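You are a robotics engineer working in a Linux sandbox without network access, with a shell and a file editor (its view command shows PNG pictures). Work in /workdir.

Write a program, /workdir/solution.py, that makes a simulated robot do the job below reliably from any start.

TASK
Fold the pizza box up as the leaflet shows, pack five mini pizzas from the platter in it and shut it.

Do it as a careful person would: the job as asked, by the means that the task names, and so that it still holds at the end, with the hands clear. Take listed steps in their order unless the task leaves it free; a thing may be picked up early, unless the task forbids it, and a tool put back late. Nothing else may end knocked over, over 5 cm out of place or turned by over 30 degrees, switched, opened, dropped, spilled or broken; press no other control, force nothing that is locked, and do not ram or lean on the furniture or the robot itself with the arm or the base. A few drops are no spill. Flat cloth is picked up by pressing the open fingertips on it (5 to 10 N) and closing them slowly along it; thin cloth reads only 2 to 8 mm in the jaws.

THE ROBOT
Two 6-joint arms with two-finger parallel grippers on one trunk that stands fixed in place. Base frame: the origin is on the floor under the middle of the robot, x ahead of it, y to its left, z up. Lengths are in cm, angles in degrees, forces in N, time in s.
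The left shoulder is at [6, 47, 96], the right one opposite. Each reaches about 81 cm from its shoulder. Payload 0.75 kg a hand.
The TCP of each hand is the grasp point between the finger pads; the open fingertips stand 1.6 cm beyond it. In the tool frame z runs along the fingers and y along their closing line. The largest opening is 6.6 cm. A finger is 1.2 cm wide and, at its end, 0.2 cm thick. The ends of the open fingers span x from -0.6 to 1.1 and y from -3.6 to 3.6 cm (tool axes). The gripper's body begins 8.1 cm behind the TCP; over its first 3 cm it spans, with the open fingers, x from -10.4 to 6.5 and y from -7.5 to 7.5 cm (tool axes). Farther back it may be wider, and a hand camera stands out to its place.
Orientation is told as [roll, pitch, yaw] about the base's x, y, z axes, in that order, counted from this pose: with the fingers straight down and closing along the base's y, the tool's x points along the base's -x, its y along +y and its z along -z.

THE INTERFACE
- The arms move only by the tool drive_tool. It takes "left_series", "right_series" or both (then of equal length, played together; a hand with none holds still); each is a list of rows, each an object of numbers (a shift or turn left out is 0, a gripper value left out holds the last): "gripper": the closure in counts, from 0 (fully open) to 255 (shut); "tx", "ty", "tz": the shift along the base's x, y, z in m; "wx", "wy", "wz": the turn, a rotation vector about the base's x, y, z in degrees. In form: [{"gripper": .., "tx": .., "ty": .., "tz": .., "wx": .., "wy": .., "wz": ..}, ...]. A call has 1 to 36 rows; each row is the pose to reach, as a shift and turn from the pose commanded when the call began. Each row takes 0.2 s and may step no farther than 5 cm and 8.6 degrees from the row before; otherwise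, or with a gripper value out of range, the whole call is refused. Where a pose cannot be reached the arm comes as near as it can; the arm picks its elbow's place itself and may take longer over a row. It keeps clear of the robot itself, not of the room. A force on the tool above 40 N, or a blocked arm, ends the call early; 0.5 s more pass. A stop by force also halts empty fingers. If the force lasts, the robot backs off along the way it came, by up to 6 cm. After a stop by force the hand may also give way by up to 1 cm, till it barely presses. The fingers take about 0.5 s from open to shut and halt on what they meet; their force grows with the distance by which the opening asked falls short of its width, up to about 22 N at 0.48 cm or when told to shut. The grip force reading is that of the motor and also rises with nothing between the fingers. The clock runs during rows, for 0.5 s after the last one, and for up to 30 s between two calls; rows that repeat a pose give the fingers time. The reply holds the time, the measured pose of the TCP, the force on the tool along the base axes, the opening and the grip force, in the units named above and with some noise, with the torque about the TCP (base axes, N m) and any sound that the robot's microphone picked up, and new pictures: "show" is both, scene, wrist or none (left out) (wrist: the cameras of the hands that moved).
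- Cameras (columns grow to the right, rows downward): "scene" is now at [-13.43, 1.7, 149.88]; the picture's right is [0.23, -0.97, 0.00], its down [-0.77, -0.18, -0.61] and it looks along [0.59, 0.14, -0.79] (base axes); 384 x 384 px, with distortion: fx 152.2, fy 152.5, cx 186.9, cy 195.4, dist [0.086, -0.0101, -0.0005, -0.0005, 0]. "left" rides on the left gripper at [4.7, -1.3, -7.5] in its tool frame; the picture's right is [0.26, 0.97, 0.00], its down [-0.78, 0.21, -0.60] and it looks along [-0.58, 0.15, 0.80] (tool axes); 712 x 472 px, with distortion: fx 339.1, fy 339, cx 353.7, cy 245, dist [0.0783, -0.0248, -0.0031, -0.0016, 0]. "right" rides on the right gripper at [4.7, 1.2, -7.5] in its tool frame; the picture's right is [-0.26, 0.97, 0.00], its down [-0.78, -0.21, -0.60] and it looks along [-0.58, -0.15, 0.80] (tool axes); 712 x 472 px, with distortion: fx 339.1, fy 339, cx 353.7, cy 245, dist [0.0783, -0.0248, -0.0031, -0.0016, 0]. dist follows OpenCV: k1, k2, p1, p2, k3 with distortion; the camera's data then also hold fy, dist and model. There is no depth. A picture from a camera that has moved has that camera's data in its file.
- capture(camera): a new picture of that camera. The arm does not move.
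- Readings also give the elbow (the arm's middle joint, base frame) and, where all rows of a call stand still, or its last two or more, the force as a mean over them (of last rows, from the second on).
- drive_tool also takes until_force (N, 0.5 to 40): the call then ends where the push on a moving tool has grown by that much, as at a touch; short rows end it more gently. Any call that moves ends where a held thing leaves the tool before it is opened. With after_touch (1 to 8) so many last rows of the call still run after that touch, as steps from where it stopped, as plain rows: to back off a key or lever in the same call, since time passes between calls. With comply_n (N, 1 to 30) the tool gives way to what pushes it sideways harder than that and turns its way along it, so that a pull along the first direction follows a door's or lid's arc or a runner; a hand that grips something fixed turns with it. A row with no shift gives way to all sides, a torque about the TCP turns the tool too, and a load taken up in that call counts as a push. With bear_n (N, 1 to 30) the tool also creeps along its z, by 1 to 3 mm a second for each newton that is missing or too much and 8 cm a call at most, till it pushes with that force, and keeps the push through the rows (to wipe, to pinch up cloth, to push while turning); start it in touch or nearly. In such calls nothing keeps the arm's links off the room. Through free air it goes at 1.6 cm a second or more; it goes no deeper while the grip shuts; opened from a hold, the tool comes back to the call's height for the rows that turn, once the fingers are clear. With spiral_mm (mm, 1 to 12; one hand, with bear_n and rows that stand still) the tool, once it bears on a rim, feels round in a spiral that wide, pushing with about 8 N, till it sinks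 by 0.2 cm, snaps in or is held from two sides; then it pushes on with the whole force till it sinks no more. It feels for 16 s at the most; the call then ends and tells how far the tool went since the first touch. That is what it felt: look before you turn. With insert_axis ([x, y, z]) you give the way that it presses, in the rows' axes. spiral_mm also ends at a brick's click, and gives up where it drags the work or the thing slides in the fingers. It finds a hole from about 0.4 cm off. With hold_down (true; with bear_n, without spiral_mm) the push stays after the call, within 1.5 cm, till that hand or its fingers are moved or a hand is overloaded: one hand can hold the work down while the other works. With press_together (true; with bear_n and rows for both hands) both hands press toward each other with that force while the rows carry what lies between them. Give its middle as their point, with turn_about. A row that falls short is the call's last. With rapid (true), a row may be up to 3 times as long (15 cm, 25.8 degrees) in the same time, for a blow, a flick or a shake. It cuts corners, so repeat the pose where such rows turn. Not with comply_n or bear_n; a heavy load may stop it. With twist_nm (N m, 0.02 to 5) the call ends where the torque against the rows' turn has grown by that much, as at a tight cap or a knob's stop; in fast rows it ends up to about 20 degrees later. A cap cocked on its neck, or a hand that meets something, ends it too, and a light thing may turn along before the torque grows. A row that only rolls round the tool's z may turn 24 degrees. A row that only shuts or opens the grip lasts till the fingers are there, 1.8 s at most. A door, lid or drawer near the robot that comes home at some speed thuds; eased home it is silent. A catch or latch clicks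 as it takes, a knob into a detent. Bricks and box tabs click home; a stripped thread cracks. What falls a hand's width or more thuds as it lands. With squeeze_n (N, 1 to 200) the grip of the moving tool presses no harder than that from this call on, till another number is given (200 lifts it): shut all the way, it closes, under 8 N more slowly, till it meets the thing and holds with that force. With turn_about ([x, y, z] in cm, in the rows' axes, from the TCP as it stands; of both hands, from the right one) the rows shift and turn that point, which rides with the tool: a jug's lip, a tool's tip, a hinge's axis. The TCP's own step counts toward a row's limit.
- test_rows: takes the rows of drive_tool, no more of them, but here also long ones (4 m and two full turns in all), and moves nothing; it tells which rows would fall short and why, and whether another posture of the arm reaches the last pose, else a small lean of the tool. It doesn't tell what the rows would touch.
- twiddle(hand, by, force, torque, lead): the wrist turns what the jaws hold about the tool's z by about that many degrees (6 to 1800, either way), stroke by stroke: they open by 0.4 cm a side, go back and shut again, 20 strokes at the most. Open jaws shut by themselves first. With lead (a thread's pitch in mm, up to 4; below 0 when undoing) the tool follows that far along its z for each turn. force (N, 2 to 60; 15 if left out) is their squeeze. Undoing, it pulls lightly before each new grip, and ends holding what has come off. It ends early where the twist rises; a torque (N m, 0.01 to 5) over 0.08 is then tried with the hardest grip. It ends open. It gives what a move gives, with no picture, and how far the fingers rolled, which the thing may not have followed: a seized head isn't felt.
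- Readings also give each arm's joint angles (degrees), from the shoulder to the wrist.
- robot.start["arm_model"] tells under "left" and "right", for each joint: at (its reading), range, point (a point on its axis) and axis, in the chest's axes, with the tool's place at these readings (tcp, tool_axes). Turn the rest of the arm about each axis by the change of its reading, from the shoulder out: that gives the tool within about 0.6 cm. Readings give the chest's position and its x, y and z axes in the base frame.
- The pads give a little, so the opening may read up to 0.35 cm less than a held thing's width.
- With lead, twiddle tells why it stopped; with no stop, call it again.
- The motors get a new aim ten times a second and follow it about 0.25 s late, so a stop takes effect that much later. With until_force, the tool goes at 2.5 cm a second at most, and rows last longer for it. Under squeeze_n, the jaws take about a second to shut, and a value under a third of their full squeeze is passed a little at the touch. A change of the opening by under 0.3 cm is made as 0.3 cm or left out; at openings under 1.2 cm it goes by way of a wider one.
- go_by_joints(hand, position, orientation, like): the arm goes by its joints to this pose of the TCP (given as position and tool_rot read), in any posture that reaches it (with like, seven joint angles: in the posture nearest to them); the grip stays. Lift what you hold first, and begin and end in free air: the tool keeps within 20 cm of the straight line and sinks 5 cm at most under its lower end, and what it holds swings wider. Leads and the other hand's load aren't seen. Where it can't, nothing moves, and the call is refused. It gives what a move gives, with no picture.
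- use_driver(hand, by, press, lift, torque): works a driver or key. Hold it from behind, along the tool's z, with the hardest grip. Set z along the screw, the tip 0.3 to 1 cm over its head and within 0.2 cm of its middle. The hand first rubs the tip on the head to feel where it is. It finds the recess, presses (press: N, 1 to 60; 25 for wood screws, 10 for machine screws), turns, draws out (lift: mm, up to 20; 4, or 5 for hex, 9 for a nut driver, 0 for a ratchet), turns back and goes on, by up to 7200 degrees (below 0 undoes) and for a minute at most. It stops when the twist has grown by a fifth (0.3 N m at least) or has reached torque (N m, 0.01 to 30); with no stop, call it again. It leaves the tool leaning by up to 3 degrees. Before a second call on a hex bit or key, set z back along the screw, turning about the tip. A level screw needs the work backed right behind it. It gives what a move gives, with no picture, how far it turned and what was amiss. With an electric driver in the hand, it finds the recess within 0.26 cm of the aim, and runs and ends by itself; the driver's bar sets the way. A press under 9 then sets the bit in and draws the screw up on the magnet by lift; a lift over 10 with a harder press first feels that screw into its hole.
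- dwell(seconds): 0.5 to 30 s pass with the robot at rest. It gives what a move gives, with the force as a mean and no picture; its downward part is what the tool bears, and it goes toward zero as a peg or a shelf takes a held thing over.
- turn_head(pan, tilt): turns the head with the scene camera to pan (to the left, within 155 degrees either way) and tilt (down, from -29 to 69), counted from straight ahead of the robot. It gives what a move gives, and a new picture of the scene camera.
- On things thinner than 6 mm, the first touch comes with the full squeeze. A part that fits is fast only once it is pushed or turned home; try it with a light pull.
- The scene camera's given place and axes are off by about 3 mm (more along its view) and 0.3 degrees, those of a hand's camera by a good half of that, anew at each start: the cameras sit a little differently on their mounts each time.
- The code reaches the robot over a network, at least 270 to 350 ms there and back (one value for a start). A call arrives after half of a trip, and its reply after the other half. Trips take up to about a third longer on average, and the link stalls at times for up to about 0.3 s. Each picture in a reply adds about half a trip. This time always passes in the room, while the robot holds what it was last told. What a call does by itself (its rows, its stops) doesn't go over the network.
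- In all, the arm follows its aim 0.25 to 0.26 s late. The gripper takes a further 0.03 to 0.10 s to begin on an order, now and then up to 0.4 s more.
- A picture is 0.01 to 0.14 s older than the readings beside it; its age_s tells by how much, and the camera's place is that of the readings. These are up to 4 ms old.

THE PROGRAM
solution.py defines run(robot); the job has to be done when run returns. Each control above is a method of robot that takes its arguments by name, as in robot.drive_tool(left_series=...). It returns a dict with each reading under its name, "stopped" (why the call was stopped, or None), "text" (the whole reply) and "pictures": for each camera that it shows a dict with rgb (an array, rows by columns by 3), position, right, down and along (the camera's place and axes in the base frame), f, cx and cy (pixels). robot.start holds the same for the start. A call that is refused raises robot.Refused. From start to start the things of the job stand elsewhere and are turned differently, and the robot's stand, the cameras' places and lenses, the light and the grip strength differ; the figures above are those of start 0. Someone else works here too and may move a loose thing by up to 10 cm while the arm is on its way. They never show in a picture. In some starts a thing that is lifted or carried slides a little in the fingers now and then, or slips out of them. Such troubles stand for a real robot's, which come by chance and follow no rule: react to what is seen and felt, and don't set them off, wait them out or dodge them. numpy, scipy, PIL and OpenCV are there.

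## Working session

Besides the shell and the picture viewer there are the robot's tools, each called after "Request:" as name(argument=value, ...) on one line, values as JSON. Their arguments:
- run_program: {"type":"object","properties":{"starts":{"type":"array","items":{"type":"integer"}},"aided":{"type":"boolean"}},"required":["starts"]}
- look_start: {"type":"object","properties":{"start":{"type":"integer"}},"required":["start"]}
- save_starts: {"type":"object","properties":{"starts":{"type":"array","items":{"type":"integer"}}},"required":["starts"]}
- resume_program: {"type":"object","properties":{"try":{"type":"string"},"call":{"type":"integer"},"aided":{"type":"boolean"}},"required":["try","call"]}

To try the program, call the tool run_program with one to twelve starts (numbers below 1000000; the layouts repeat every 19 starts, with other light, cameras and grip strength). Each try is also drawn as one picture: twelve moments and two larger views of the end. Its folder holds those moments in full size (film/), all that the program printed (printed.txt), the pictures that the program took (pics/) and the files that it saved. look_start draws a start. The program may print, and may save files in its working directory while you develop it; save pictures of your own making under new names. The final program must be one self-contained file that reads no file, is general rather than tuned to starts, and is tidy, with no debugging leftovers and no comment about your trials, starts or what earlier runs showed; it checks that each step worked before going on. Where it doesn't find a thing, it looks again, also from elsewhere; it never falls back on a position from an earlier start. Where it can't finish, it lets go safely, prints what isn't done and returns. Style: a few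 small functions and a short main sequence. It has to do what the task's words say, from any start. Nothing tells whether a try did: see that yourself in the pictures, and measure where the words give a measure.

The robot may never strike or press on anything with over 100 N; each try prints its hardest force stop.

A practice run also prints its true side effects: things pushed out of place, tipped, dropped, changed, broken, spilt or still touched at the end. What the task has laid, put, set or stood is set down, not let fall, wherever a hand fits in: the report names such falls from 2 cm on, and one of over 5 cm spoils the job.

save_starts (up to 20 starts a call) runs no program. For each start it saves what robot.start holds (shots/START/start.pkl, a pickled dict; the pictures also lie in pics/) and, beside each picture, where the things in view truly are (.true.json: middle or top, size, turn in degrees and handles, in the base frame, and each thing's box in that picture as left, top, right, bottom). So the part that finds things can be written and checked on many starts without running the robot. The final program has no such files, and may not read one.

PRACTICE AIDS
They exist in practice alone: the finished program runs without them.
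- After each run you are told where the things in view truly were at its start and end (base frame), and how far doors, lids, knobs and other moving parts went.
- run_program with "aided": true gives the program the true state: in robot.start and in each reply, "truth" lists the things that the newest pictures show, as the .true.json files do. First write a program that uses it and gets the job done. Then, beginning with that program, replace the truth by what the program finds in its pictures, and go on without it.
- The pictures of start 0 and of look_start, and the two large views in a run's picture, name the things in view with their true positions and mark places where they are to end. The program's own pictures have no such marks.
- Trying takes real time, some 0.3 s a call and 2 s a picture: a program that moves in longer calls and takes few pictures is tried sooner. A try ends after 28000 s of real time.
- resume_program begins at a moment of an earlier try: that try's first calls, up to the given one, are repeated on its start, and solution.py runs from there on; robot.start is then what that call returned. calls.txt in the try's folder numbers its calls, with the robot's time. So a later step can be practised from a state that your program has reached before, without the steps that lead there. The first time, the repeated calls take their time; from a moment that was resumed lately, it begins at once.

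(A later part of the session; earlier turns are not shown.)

```bash
cd /workdir; wc -l src/*; ls runs | tail -15
```

```text
  300 src/a_arm.py
  363 src/b_see.py
  330 src/c_moves.py
  310 src/d_bench.py
  255 src/e_job.py
 1558 total
061_start25
061_start28
061_start32
061_start34
061_start37
062_start12
062_start16
062_start2
062_start22
062_start24
062_start25
062_start28
062_start32
062_start34
062_start37
```

```bash
cd /workdir; cat src/e_job.py
```

```text
# ---------------------------------------------------------------- the job

SIDES = {'-': -1, '+': 1}
SPOTS = [(3.9, 4.8), (-3.9, 4.8), (0, 0.1), (3.9, -4.6), (-3.9, -4.6)]
PIZZAS, PIZZA_HEIGHT, PLATTER_HEIGHT = 5, 1.55, 1.2
ROLLED = {'front': 90, 'top': 87, 'inner': 92, 'side-': 90, 'side+': 90, 'front ear-': 90, 'front ear+': 90}
SPRUNG = {'front': (52, 20, 80), 'top': (57, 10, 80), 'side-': (74, 60, 92), 'side+': (74, 60, 92), 'inner': (50, 0, 70),
          'front ear-': (74, 50, 100), 'front ear+': (74, 50, 100)}


def leans(best):
    return best + np.array([0, 8, -8, 16, -16, 24, 32])


def look_at_flap(bench, arm, name):
    """Look at a far flap from beyond it too: seen from inside, a low flap looks just like a high one."""
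    crease, out = flap(name)[:2]
    bench.look(arm, crease, facing=heading(-out) if out @ (crease - bench.box.local(arm.shoulder)) > -15 else None)


def nick(bench, arm, name, *also):
    """Leave a flat flap standing a little off the table; also names a crease that may share the bend."""
    def once(attempt):
        bench.begin(arm, (nicking(name, lean, (13, 20, 15, 24)[attempt % 4]) for lean in (0, 4, -4, 10, -10)))
        bench.go_on(arm, 3)
        held = arm.width > arm.gap + 0.4
        bench.expect({name: (12, 7, 25) if held else (0, -3, 20), **{other: (3 * held, -2, 10) for other in also}})
        look_at_flap(bench, arm, name)

    bench.insist('lift the edge of the ' + name, lambda: bench.box.angles[name] >= 6.5, once, 9)


def curl(bench, arm, name, least, top, lean):
    """Curl a flap, again and again, till it rests at least so far up."""
    def once(_):
        angle = bench.box.angles[name]
        rest = spring_back(curl_path(FLAPS[name][2], angle, top)[1][-1][2])
        bench.expect({name: (rest, angle - 6, rest + 20)})
        bench.do(arm, (curling(name, angle, top, lean) for lean in leans(lean)))
        look_at_flap(bench, arm, name)

    nick(bench, arm, name)
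    bench.insist('fold the ' + name, lambda: bench.box.angles[name] >= least, once, 7)


def raise_sides(bench):
    """Fold the sides well past upright, as they spring back. The front's edge is lifted first, while nothing is in the way."""
    nick(bench, bench.right, 'inner', 'top')
    bench.park(bench.right)
    curl(bench, bench.left, 'side-', 66, 150, 10)
    curl(bench, bench.left, 'side+', 66, 150, 0)


def tuck_ears(bench):
    def tuck(arm, holder, name, end, top, lean):
        angle, wall, side = bench.box.angles[name], bench.box.angles['side' + name[-1]], SIDES[name[-1]]
        bench.hold(*holder)
        bench.expect({name: (spring_back(top), angle - 6, 110)})
        bench.do(arm, (tucking_ear(side, end, wall, angle, top, lean) for lean in leans(lean)))
        bench.look(arm, (side * 7, end * 7, 2), 16, 12)

    for name, lean in (('back ear+', 20), ('back ear-', 10)):
        bench.insist('tuck the ' + name, lambda: bench.box.angles[name] >= 86,
                     lambda _: tuck(bench.left, (bench.right, -7, 20, 38), name, 1, 178, lean))
    bench.park(bench.left, bench.right)
    for name, lean in (('front ear-', 15), ('front ear+', 30)):
        bench.insist('tuck the ' + name, lambda: bench.box.angles[name] >= 62,
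                     lambda attempt: tuck(bench.right, (bench.left, 6, 18, 37), name, -1, 145 + 8 * attempt, lean))


def raise_front(bench):
    def push_over(_):
        bench.hold(bench.left, 6, 18, 37)
        edge = bench.box.point('inner', [0, -20.2, 0]) - flap('front')[0]
        bench.expect({'front': (50, bench.box.angles['front'] - 4, 70), 'top': (2, 0, 14)})
        bench.do(bench.right, (stroking('front', heading([-edge[1], edge[2]]), 115, lean, 20, 6, 0.5) for lean in leans(0)))
        bench.look(bench.right, (0, -12, 2), 20, 0)

    bench.insist('raise the front wall', lambda: bench.box.angles['front'] >= 40, push_over, 6)


def roll_front(bench):
    """Roll the inner wall over the front ears. The left hand holds first one side upright, then the other, so that their ears get caught."""
    def clamp(side):
        bench.begin(bench.left, (clamping(side, lean) for lean in leans(25)))
        bench.go_on(bench.left)

    def roll(_):
        angles, bench.rig.heard = bench.box.angles, ''
        bench.expect(SPRUNG)
        clamp(1)
        bench.begin(bench.right, (rolling(angles['front'], angles['top'] + angles['inner'], lean) + seating(lean) for lean in range(0, 30, 4)))
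        bench.go_on(bench.right, 2)
        clamp(-1)
        bench.go_on(bench.right)
        if not bench.repeat(bench.right, lambda: 0.6 < bench.right.width < 1.2):
            raise Trouble('the two walls are not together')
        bench.go_on(bench.right)
        bench.finish(bench.left)
        ridge = np.array([-7, bench.box.local(bench.right.pose(bench.right.q)[0])[1] + 0.5, WALL + 0.2])
        bench.begin(bench.left, (pressing(ridge, jaws(ACROSS, FORWARD, 38, lean)[0], 25, UP * 4 - FORWARD * 12) for lean in (5, 10, 15)))
        bench.go_on(bench.left)
        bench.go_until(bench.right, lambda: 'click' in bench.rig.heard)
        bench.park(bench.left)
        rolled = {name: (angle, angle - 2, angle + 2) for name, angle in ROLLED.items()}
        bench.expect(*[rolled] + [SPRUNG] * ('click' not in bench.rig.heard))
        bench.look(bench.right, (0, -6, 2), 18, 12)

    bench.park(*bench.rig.arms)
    bench.move_box(free_place(bench.overview(), bench.box, PACK_X, 12, 0), 1.5, 8)
    bench.insist('roll the front wall', lambda: bench.box.angles['front'] > 82 and bench.box.angles['inner'] > 80, roll)
    bench.park(bench.right)


def raise_lid(bench):
    """Fold the lid's wings and flap while it still lies flat, and bring it up. The flap is left springy: that will hold the lid shut."""
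    def lift(_):
        bench.hold(bench.right, -4, 15, 25)
        angle = bench.box.angles['back']
        bench.expect({'back': (21, angle - 4, 50)})
        bench.do(bench.left, (raising_lid(angle, lean) for lean in leans(0)))
        bench.look(bench.left, (0, 20, 4), 24)

    curl(bench, bench.left, 'wing+', 88, 178, -15)
    curl(bench, bench.left, 'flap', 45, 105, 5)
    curl(bench, bench.left, 'wing-', 88, 178, 5)
    bench.insist('raise the lid', lambda: bench.box.angles['back'] >= 12, lift)
    bench.park(*bench.rig.arms)


def pizzas_in_box(bench):
    view = bench.look(bench.right, (0, 0, 0), 20, 10)
    found = [bench.box.local(p) for p in find_pizzas(view, bench.box.world([0, 0, CARD + PIZZA_HEIGHT]), 14)]
    return [p for p in found if np.abs(p[:2]).max() < 8.5]


def free_spot(packed):
    """The next place in the box with room for a pizza and the fingers."""
    def room(spot):
        return min([0.3] + [np.linalg.norm(p[:2] - spot - [du, 0]) - need for p in packed for du, need in ((0, 5.4), (-3.1, 3), (3.1, 3))])

    others = [(u, v) for v in np.linspace(5.2, -4.8, 21) for u in np.linspace(4.4, -4.4, 23)]
    return np.array([*max(SPOTS + others, key=room), CARD + PIZZA_HEIGHT / 2])


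def next_pizza(bench):
    """The rough place, in the box's axes, of the nearest pizza that is not yet packed."""
    middle = np.array([42, -18, bench.box.place[2] + PLATTER_HEIGHT + PIZZA_HEIGHT])
    for attempt in range(5):
        if attempt == 1:
            bench.park(bench.right)
        view = bench.overview(attempt) if attempt < 3 else bench.view(bench.right, np.array([0, -20.0 * (attempt - 2), 0]), 30, 5, 20)
        found = [p for p in map(bench.box.local, find_pizzas(view, middle, 36)) if np.abs(p[:2]).max() > 11]
        if found:
            return min(found, key=np.linalg.norm) - UP * PIZZA_HEIGHT / 2
    raise Trouble('no more pizzas to be seen')


def close_sight(bench, source, movements):
    """Hover over a pizza and see where its middle truly is: on the platter, or lower down on the table."""
    arm = bench.right
    bench.begin(arm, movements)
    hover, bench.todo[arm] = bench.todo[arm][0][0][:1], []
    picture = bench.rig.play(arm, hover, show='wrist')['pictures'][arm.name]
    view, rough = View(picture, *arm.camera(picture, arm.q)), bench.box.world(source)
    for place in sorted(find_pizzas(view, rough + UP * PIZZA_HEIGHT / 2, 12), key=lambda p: np.linalg.norm(p - rough))[:1]:
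        ring = place[:2] + 3.6 * np.array([[cos_sin(a) for a in range(0, 360, 10)]])
        tan, _, clear = view.from_above(view.layers, bench.box.place[2] + PLATTER_HEIGHT, ring)[0].T
        top = bench.box.place[2] + PIZZA_HEIGHT + PLATTER_HEIGHT * (np.median(tan[clear > 0.5]) > view.grey + 0.06)
        place = view.eye + (place - view.eye) * (top - view.eye[2]) / (place[2] - view.eye[2])
        exact = sauce_centre(view, place)
        return bench.box.local(place if exact is None else exact) - UP * PIZZA_HEIGHT / 2, exact is not None
    return next_pizza(bench), False


def pack_one(bench, target):
    def movements():
        for tilt in (10, 15, 20, 25, 30, 35):
            yield moving_pizza(source, pointing(bench.azimuth(arm, source) + 20, tilt), target, pointing(82, tilt))

    arm, source = bench.right, next_pizza(bench)
    for _ in range(5):
        aimed, (source, exact) = source, close_sight(bench, source, movements())
        if exact and np.linalg.norm(source - aimed) < 1.5:
            break
    else:
        raise Trouble('no clear sight of a pizza')
    bench.begin(arm, movements())
    for count in (2, 1):
        bench.go_on(arm, count)
        if arm.width < 3.5:
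            print('The pizza is not in the fingers.')
            return bench.let_go()
    bench.finish(arm)


def pack(bench):
    def one_more(_):
        packed[:] = pizzas_in_box(bench)
        if len(packed) < PIZZAS:
            pack_one(bench, free_spot(packed))

    packed = []
    bench.move_box(bench.home, 1.5, 14)
    bench.insist('pack all the pizzas', lambda: len(packed) >= PIZZAS, one_more, 14, False)


def shut(bench):
    left, right = bench.rig.arms

    def lid_guess(back, lid):
        return {'back': (back, back - 8, back + 8), 'lid': (lid, lid - 12, lid + 12)}

    def once(_):
        angles = bench.box.angles
        bench.begin(right, (pressing(np.array([0, -9.9, WALL]), pointing(85 - more, 42), 10, FORWARD * 10 + UP * 4) for more in (0, 10, 20)))
        bench.go_on(right)
        bench.expect(lid_guess(88, 70), lid_guess(50, 40), lid_guess(21, 0))
        bench.begin(left, (swinging_lid(angles['back'], angles['lid'], azimuth) for azimuth in (-75, -65, -55)))
        bench.go_on(left)
        bench.finish(right)
        bench.go_on(left)
        bench.look(right, (0, -10, 4), 16, 40)
        angles = bench.box.angles
        bench.expect(lid_guess(88, 92), lid_guess(54, 57), lid_guess(70, 70))
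        bench.begin(right, (tucking_flap(angles['back'] + angles['lid'], angles['flap'], lean) for lean in leans(3)))
        bench.go_on(right)
        bench.begin(left, (backing(azimuth) for azimuth in (-80, -65)))
        bench.go_on(left)
        bench.do(right, (pressing(np.array([0, -7, WALL]), pointing(70, tilt), 5) for tilt in (30, 36)))
        bench.park(left)
        bench.box = bench.box.but(angles={'flap': 86})
        bench.look(right, (0, -6, 4), 20, 35)
        if not is_shut():
            bench.box = bench.box.but(angles={'flap': 55})

    def is_shut():
        return bench.box.angles['back'] + bench.box.angles['lid'] > 174

    bench.insist('shut the lid', is_shut, once, 4, False)


STEPS = lay_out, raise_sides, tuck_ears, raise_front, roll_front, raise_lid, pack, shut


def run(robot):
    bench, left_to_do = Bench(robot), list(STEPS)
    try:
        while left_to_do:
            left_to_do[0](bench)
            del left_to_do[0]
        bench.park(*bench.rig.arms)
    except Trouble as trouble:
        print('Stopped: %s. Not done: %s.' % (trouble, ', '.join(step.__name__.replace('_', ' ') for step in left_to_do) or 'clearing the hands'))
        bench.let_go()
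```

```bash
cd /workdir; cat src/d_bench.py
```

```text
# ---------------------------------------------------------------- the robot at the table

HEAD_AIMS = (5, 55), (-20, 58), (30, 58)
MIDDLE = np.array([0, 8.0, 0])
FARTHEST_X = 64.5
SHOVES = {False: ('wing+', flat((13.15, 28)), flat((0, -12))), True: ('front', flat((9.25, -18.3)), flat((0, 24)))}


class Bench:
    """Does movements, and keeps its idea of the box up to date."""

    def __init__(self, robot):
        self.robot, self.rig = robot, Rig(robot)
        self.left, self.right = self.rig.arms
        self.box, self.home, self.guesses = Box([40, 10, TABLE], 0), None, [{}]
        self.todo = {arm: [] for arm in self.rig.arms}

    def other(self, arm):
        return self.left if arm is self.right else self.right

    def azimuth(self, arm, point):
        """The direction from a shoulder to a point, both in the box's axes."""
        return heading(point - self.box.local(arm.shoulder))

    def plan(self, arm, stages):
        p, axes, gap, _ = self.box.hand(stages[0][0][0])
        plans, row = [], (arm.solve(p, axes), gap, NO_PUSH)
        for poses, step, turn, options in stages:
            plans.append((arm.line(row, map(self.box.hand, poses), step, turn), options))
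            row = plans[-1][0][-1]
        return plans

    def begin(self, arm, movements):
        """Fly to the start of the first of these movements that the arm can follow to its end, clear of the other arm."""
        self.finish(arm)
        for stages in movements:
            try:
                plans = self.plan(arm, stages)
            except OutOfReach:
                continue
            first = plans[0][0]
            if arm.clearance(first, self.other(arm)) > 1.3:
                self.rig.fly(arm, *first[0][:2])
                self.todo[arm] = plans
                return
        raise OutOfReach("out of the %s hand's reach" % arm.name)

    def go_on(self, arm, count=1):
        """Play the next stages of the arm's movement."""
        for _ in range(count):
            plan, options = self.todo[arm].pop(0)
            reply = self.rig.play(arm, plan, **options)
        return reply

    def repeat(self, arm, done, tries=4):
        """Play the next stage again and again; gives whether it had its effect."""
        plan, options = self.todo[arm].pop(0)
        return any(self.rig.play(arm, plan, **options) and done() for _ in range(tries))

    def go_until(self, arm, done):
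        """Play no more stages than it takes, and then the last one."""
        for _ in self.todo[arm][:-1]:
            if not done():
                self.go_on(arm)
        del self.todo[arm][:-1]
        self.finish(arm)

    def finish(self, arm):
        return self.go_on(arm, len(self.todo[arm])) if self.todo[arm] else None

    def do(self, arm, movements):
        self.begin(arm, movements)
        return self.finish(arm)

    def hold(self, arm, v, force, tilt):
        """Hold the base down with one hand, until that hand is given something else to do."""
        point = np.array([0, v, CARD])
        if not self.todo[arm]:
            self.begin(arm, (pressing(point, pointing(self.azimuth(arm, point) + 10 * arm.sign, tilt + more), force) for more in (0, 5, 10, 15)))
            self.go_on(arm)

    def park(self, *arms):
        for arm in arms:
            self.finish(arm)
            q = arm.solve(np.array([30, -32 * arm.sign, 102]), DOWN)
            if np.abs(q - arm.goal).max() > 0.1 or arm.adrift:
                self.rig.fly(arm, q, OPEN)

    def let_go(self):
        """Give up the present movements: loosen both grips and lift the hands straight up."""
        for arm in self.rig.arms:
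            self.todo[arm], (p, axes) = [], arm.pose(arm.goal)
            gap = min(arm.width + 1.3 * (arm.width > 0.1), OPEN)
            lifts = [0.3] * 4 + list(steps(0.3, max(TABLE + 15 - p[2], 1), 3))
            for count in range(len(lifts), 0, -1):
                try:
                    plan = arm.line((arm.goal, gap, NO_PUSH), [(p + UP * h, axes, gap, NO_PUSH) for h in lifts[:count]], 1.5)
                    self.rig.play(arm, plan, squeeze_n=200)
                    break
                except Trouble:
                    continue

    def photograph(self, arm, poses):
        """A picture of the hand camera from the first of these poses that the arm reaches."""
        return self.do(arm, ([stage(p, show='wrist')] for p in poses))['pictures'][arm.name]

    def view(self, arm, target, distance, tilt, azimuth):
        """A view of a point of the box, just ahead of the fingertips."""
        picture = self.photograph(arm, (pose(target, pointing(azimuth, tilt + more), [-2, 0, distance], OPEN) for more in (0, 7, -7, 14, -14, 21)))
        return View(picture, *arm.camera(picture, arm.q))

    def overview(self, attempt=0):
        """A view of the whole table from the head."""
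        pan, tilt = HEAD_AIMS[attempt % len(HEAD_AIMS)]
        picture = self.robot.turn_head(pan=pan, tilt=tilt)['pictures']['scene']
        return View(picture, *camera_of(picture))

    def expect(self, *guesses):
        """Note how creases may be after the next movement: each guess gives for some a likely, lowest and highest angle."""
        self.guesses = guesses

    def guessed(self, guess):
        return self.box.but(angles={name: likely for name, (likely, _, _) in guess.items()})

    def look(self, arm, target, distance=18, tilt=20, facing=None):
        """Measure the box's place with a hand camera. Creases that may have moved get a further view, from aside or facing this way."""
        target = np.array(target, float)
        azimuth = self.azimuth(arm, target)
        further = (distance + 4, tilt - 12, azimuth + 40 * arm.sign) if facing is None else (16, 5, facing)
        views = [self.view(arm, target, *further)] if any(self.guesses) else []
        for farther, aside in ((0, 0), (7, -20), (7, 20)):
            views.append(self.view(arm, target, distance + farther, tilt, azimuth + aside * arm.sign))
            fits = [track(views, self.guessed(guess), {name: angles[1:] for name, angles in guess.items()}) for guess in self.guesses]
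            fit = max(fits, key=Fit.evidence)
            if fit.good:
                self.box, self.guesses = fit.box, [{}]
                return views[-1]
        raise Trouble('the box is not where it was')

    def search(self, turn, within):
        """Find the box roughly with the head camera, turned and shifted by no more than this."""
        self.park(*self.rig.arms)
        for attempt in range(len(HEAD_AIMS)):
            view = self.overview(attempt)
            box = find_box(view, self.guessed(self.guesses[0]), self.box.yaw + np.arange(-turn, turn, 3), within)
            if box:
                self.box = Box(box.place, box.yaw, self.box.angles)
                return view
        raise Trouble('the box is nowhere to be seen')

    def off_home(self):
        """The shift, in the box's axes, and the turn that would bring the box to its place."""
        return flat(self.box.local(self.home.world(MIDDLE)) - MIDDLE), wrapped(self.home.yaw - self.box.yaw)

    def at_home(self, distance, angle):
        shift, turn = self.off_home()
        return np.linalg.norm(shift) <= distance and abs(turn) <= angle

    def slide(self, shift):
        """Shift the box with a hand that presses on its base."""
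        arm = self.left if self.box.angles['back'] < 8 else self.right
        spot = np.array([0, 1.0 if arm is self.left else -2.0, 0])
        azimuth = self.azimuth(arm, spot + shift / 2)
        self.park(self.other(arm))
        self.do(arm, (dragging([spot, spot + shift * 1.15], pointing(azimuth, tilt)) for tilt in (12, 20, 28, 35)))
        self.box = self.box.but(self.box.axes @ shift)
        self.look(arm, spot, 22)

    def swing(self, turn):
        """Turn the box by drawing the far edge of one of its ends nearer; gives whether a hand had room for that."""
        name, edge, pivot = SHOVES[turn < 0]
        points = [edge + ACROSS * 1.8] + [pivot + rz(np.radians(a)) @ (edge - pivot) for a in np.linspace(0, turn, 5)]
        place = self.box.world(points[0])
        if self.box.angles[name] > 10 or place[0] > FARTHEST_X:
            return False
        arm = min(self.rig.arms, key=lambda arm: np.linalg.norm(place - arm.shoulder))
        self.park(self.other(arm))
        self.do(arm, (shoving(points, pointing(self.azimuth(arm, edge), tilt)) for tilt in (5, 15, 25, 35)))
        self.box = self.box.but(self.box.axes @ (pivot - rz(np.radians(turn)) @ pivot), turn)
        self.look(arm, MIDDLE, 22)
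        return True

    def nudge_home(self, angle):
        shift, turn = self.off_home()
        if abs(turn) <= angle or np.linalg.norm(shift) > 6 or not self.swing(np.clip(turn, -16, 16)):
            self.slide(shift)

    def move_box(self, home, distance, angle):
        """Give the box a new place and bring it there."""
        self.home = home
        self.insist('slide the box into place', lambda: self.at_home(distance, angle), lambda _: self.nudge_home(angle), 10, False)

    def recover(self):
        """Take the hands away and find the box anew."""
        self.let_go()
        self.search(45, 16)
        self.look(self.left, MIDDLE / 2, 24)
        self.park(self.left)

    def insist(self, aim, done, action, tries=4, at_home=True):
        """Repeat an action till it has had its effect. A box that has strayed is slid back first; after trouble it is sought anew."""
        trouble = None
        for attempt in range(tries):
            try:
                if trouble:
                    self.recover()
                if done():
                    return
                if at_home and not self.at_home(*(1.5, 5) if isinstance(trouble, OutOfReach) else (3, 12)):
                    self.move_box(self.home, 1.2, 5 if self.box.angles['front'] < 10 else 12)
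                    self.park(*self.rig.arms)
                trouble = None
                action(attempt)
            except Trouble as new_trouble:
                trouble = new_trouble
                print('Trying again to %s: %s' % (aim, trouble))
        if trouble or not done():
            raise Trouble('could not ' + aim)


# ---------------------------------------------------------------- getting ready

SHOTS = (0, 14, 19, 15, 0), (6, 8, 14, 10, 60), (-6, 6, 14, 20, -50), (3, 2, 9, 35, 15), (2, 10, 12, 5, 110), (-3, 10, 16, 25, -20)
WORK_X, PACK_X = 41.5, 40.5
SINK = 0.04


def take_shots(bench, arm):
    """Pictures of the flat blank with the wrist in many postures."""
    shots, end = [], np.sign(bench.box.local(arm.shoulder)[1])
    for u, v, height, tilt, roll in SHOTS:
        point = np.array([u, v * end, height])
        axes = (pointing(bench.azimuth(arm, point), tilt + more, -roll * arm.sign) for more in (0, 10, 20, 30))
        try:
            picture = bench.photograph(arm, (pose(point, a, np.zeros(3), OPEN) for a in axes))
        except OutOfReach:
            continue
        shots.append((arm, arm.q, picture))
        arm.learn_softness()
    bench.park(arm)
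    return shots


def touch_blank(bench, arm):
    """The arm's readings with its fingertips on the flat blank."""
    point = np.array([0, 13 * np.sign(bench.box.local(arm.shoulder)[1]), 0])
    bench.begin(arm, (pressing(point, pointing(bench.azimuth(arm, point), tilt), 8) for tilt in (5, 15, 25, 35)))
    bench.go_on(arm)
    touch = arm, arm.q
    bench.park(arm)
    return touch


def fit_arms(arms, sights, touches, box):
    """Set the arms' errors so that all sights and touches of the box agree; gives the box and each sight's misfit."""
    def placed(x):
        return Box(box.place + x[:3], box.yaw + x[3])

    def misfits(x):
        moved = placed(x)
        for arm, error in zip(arms, x[4:].reshape(len(arms), -1)):
            arm.error = error
        for arm, q, picture, fit in sights:
            axes, eye = arm.camera(picture, q)
            turn = rotvec(box.axes @ moved.axes.T @ axes @ fit.views[0].axes.T)
            spread = fit.covariance[:6, :6] + np.diag([np.radians(0.08)] * 3 + [0.04] * 3) ** 2
            yield np.linalg.solve(np.linalg.cholesky(spread), np.r_[turn, box.world(moved.local(eye)) - fit.views[0].eye] - fit.nudges[0])
        for p, axes in (arm.pose(q) for arm, q in touches):
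            yield [(moved.local(p + axes @ lowest(axes, 0))[2] - CARD + SINK) / 0.04]

    size = np.r_[2, 2, 0.4, 6, np.tile(ERROR_SIZE, len(arms))]
    best = least_squares(lambda x: np.concatenate([*misfits(x), x / size]), np.zeros(len(size)), loss='soft_l1', f_scale=2.5,
                         x_scale=size, max_nfev=25).x
    return placed(best), [np.sqrt(np.mean(np.square(miss))) for miss in misfits(best)]


def calibrate(bench, arms):
    """Learn how far the hands truly are from their readings, with the blank as a target."""
    for _ in range(3):
        shots = [shot for arm in arms for shot in take_shots(bench, arm)]
        for camera, reaches in (((4, 1.5), (50, 30, 16, 8, 5, 4)), ((2, 1), (24, 12, 6, 4))):
            sights = [(arm, q, picture, Fit([View(picture, *arm.camera(picture, q))], bench.box, camera, (0.001, 0.001), {}, reaches))
                      for arm, q, picture in shots]
            sights, target = [sight for sight in sights if sight[3].count >= 30], bench.box
            bench.box, misfit = fit_arms(arms, sights, [], target)
        if all(sum(sight[0] is arm and miss < 2 for sight, miss in zip(sights, misfit)) >= 5 for arm in arms):
            bench.box, _ = fit_arms(arms, sights, [touch_blank(bench, arm) for arm in arms], target)
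            return
        bench.search(45, 16)
    raise Trouble('could not get a steady sight of the blank')


def free_place(view, box, x, front, first_y):
    """A square pose of the box, as near to the right hand as the platter allows; front is how far its end reaches."""
    cells = np.dstack([GRID, np.full(GRID.shape[:2], box.place[2])])[card_map(view) > 0]
    others = cells[~covers(box, view.eye, cells, 2.5) & ~covers(Box(box.place, box.yaw), view.eye, cells, 2.5)]
    for y in np.arange(first_y, first_y + 12):
        ahead = others - [x, y, 0]
        if np.sum((np.abs(ahead[:, 0]) < 12) & (ahead[:, 1] > -front - 3) & (ahead[:, 1] < 0)) < 6:
            break
    return Box([x, y, box.place[2]], 0, box.angles)


def lay_out(bench):
    """Find the blank and lay it where both hands can work on it."""
    view = bench.search(180, 60)
    goal = free_place(view, bench.box, WORK_X, 20.2, 6)
    calibrate(bench, bench.rig.arms)
    bench.move_box(goal, 1, 3)
    bench.park(*bench.rig.arms)
```

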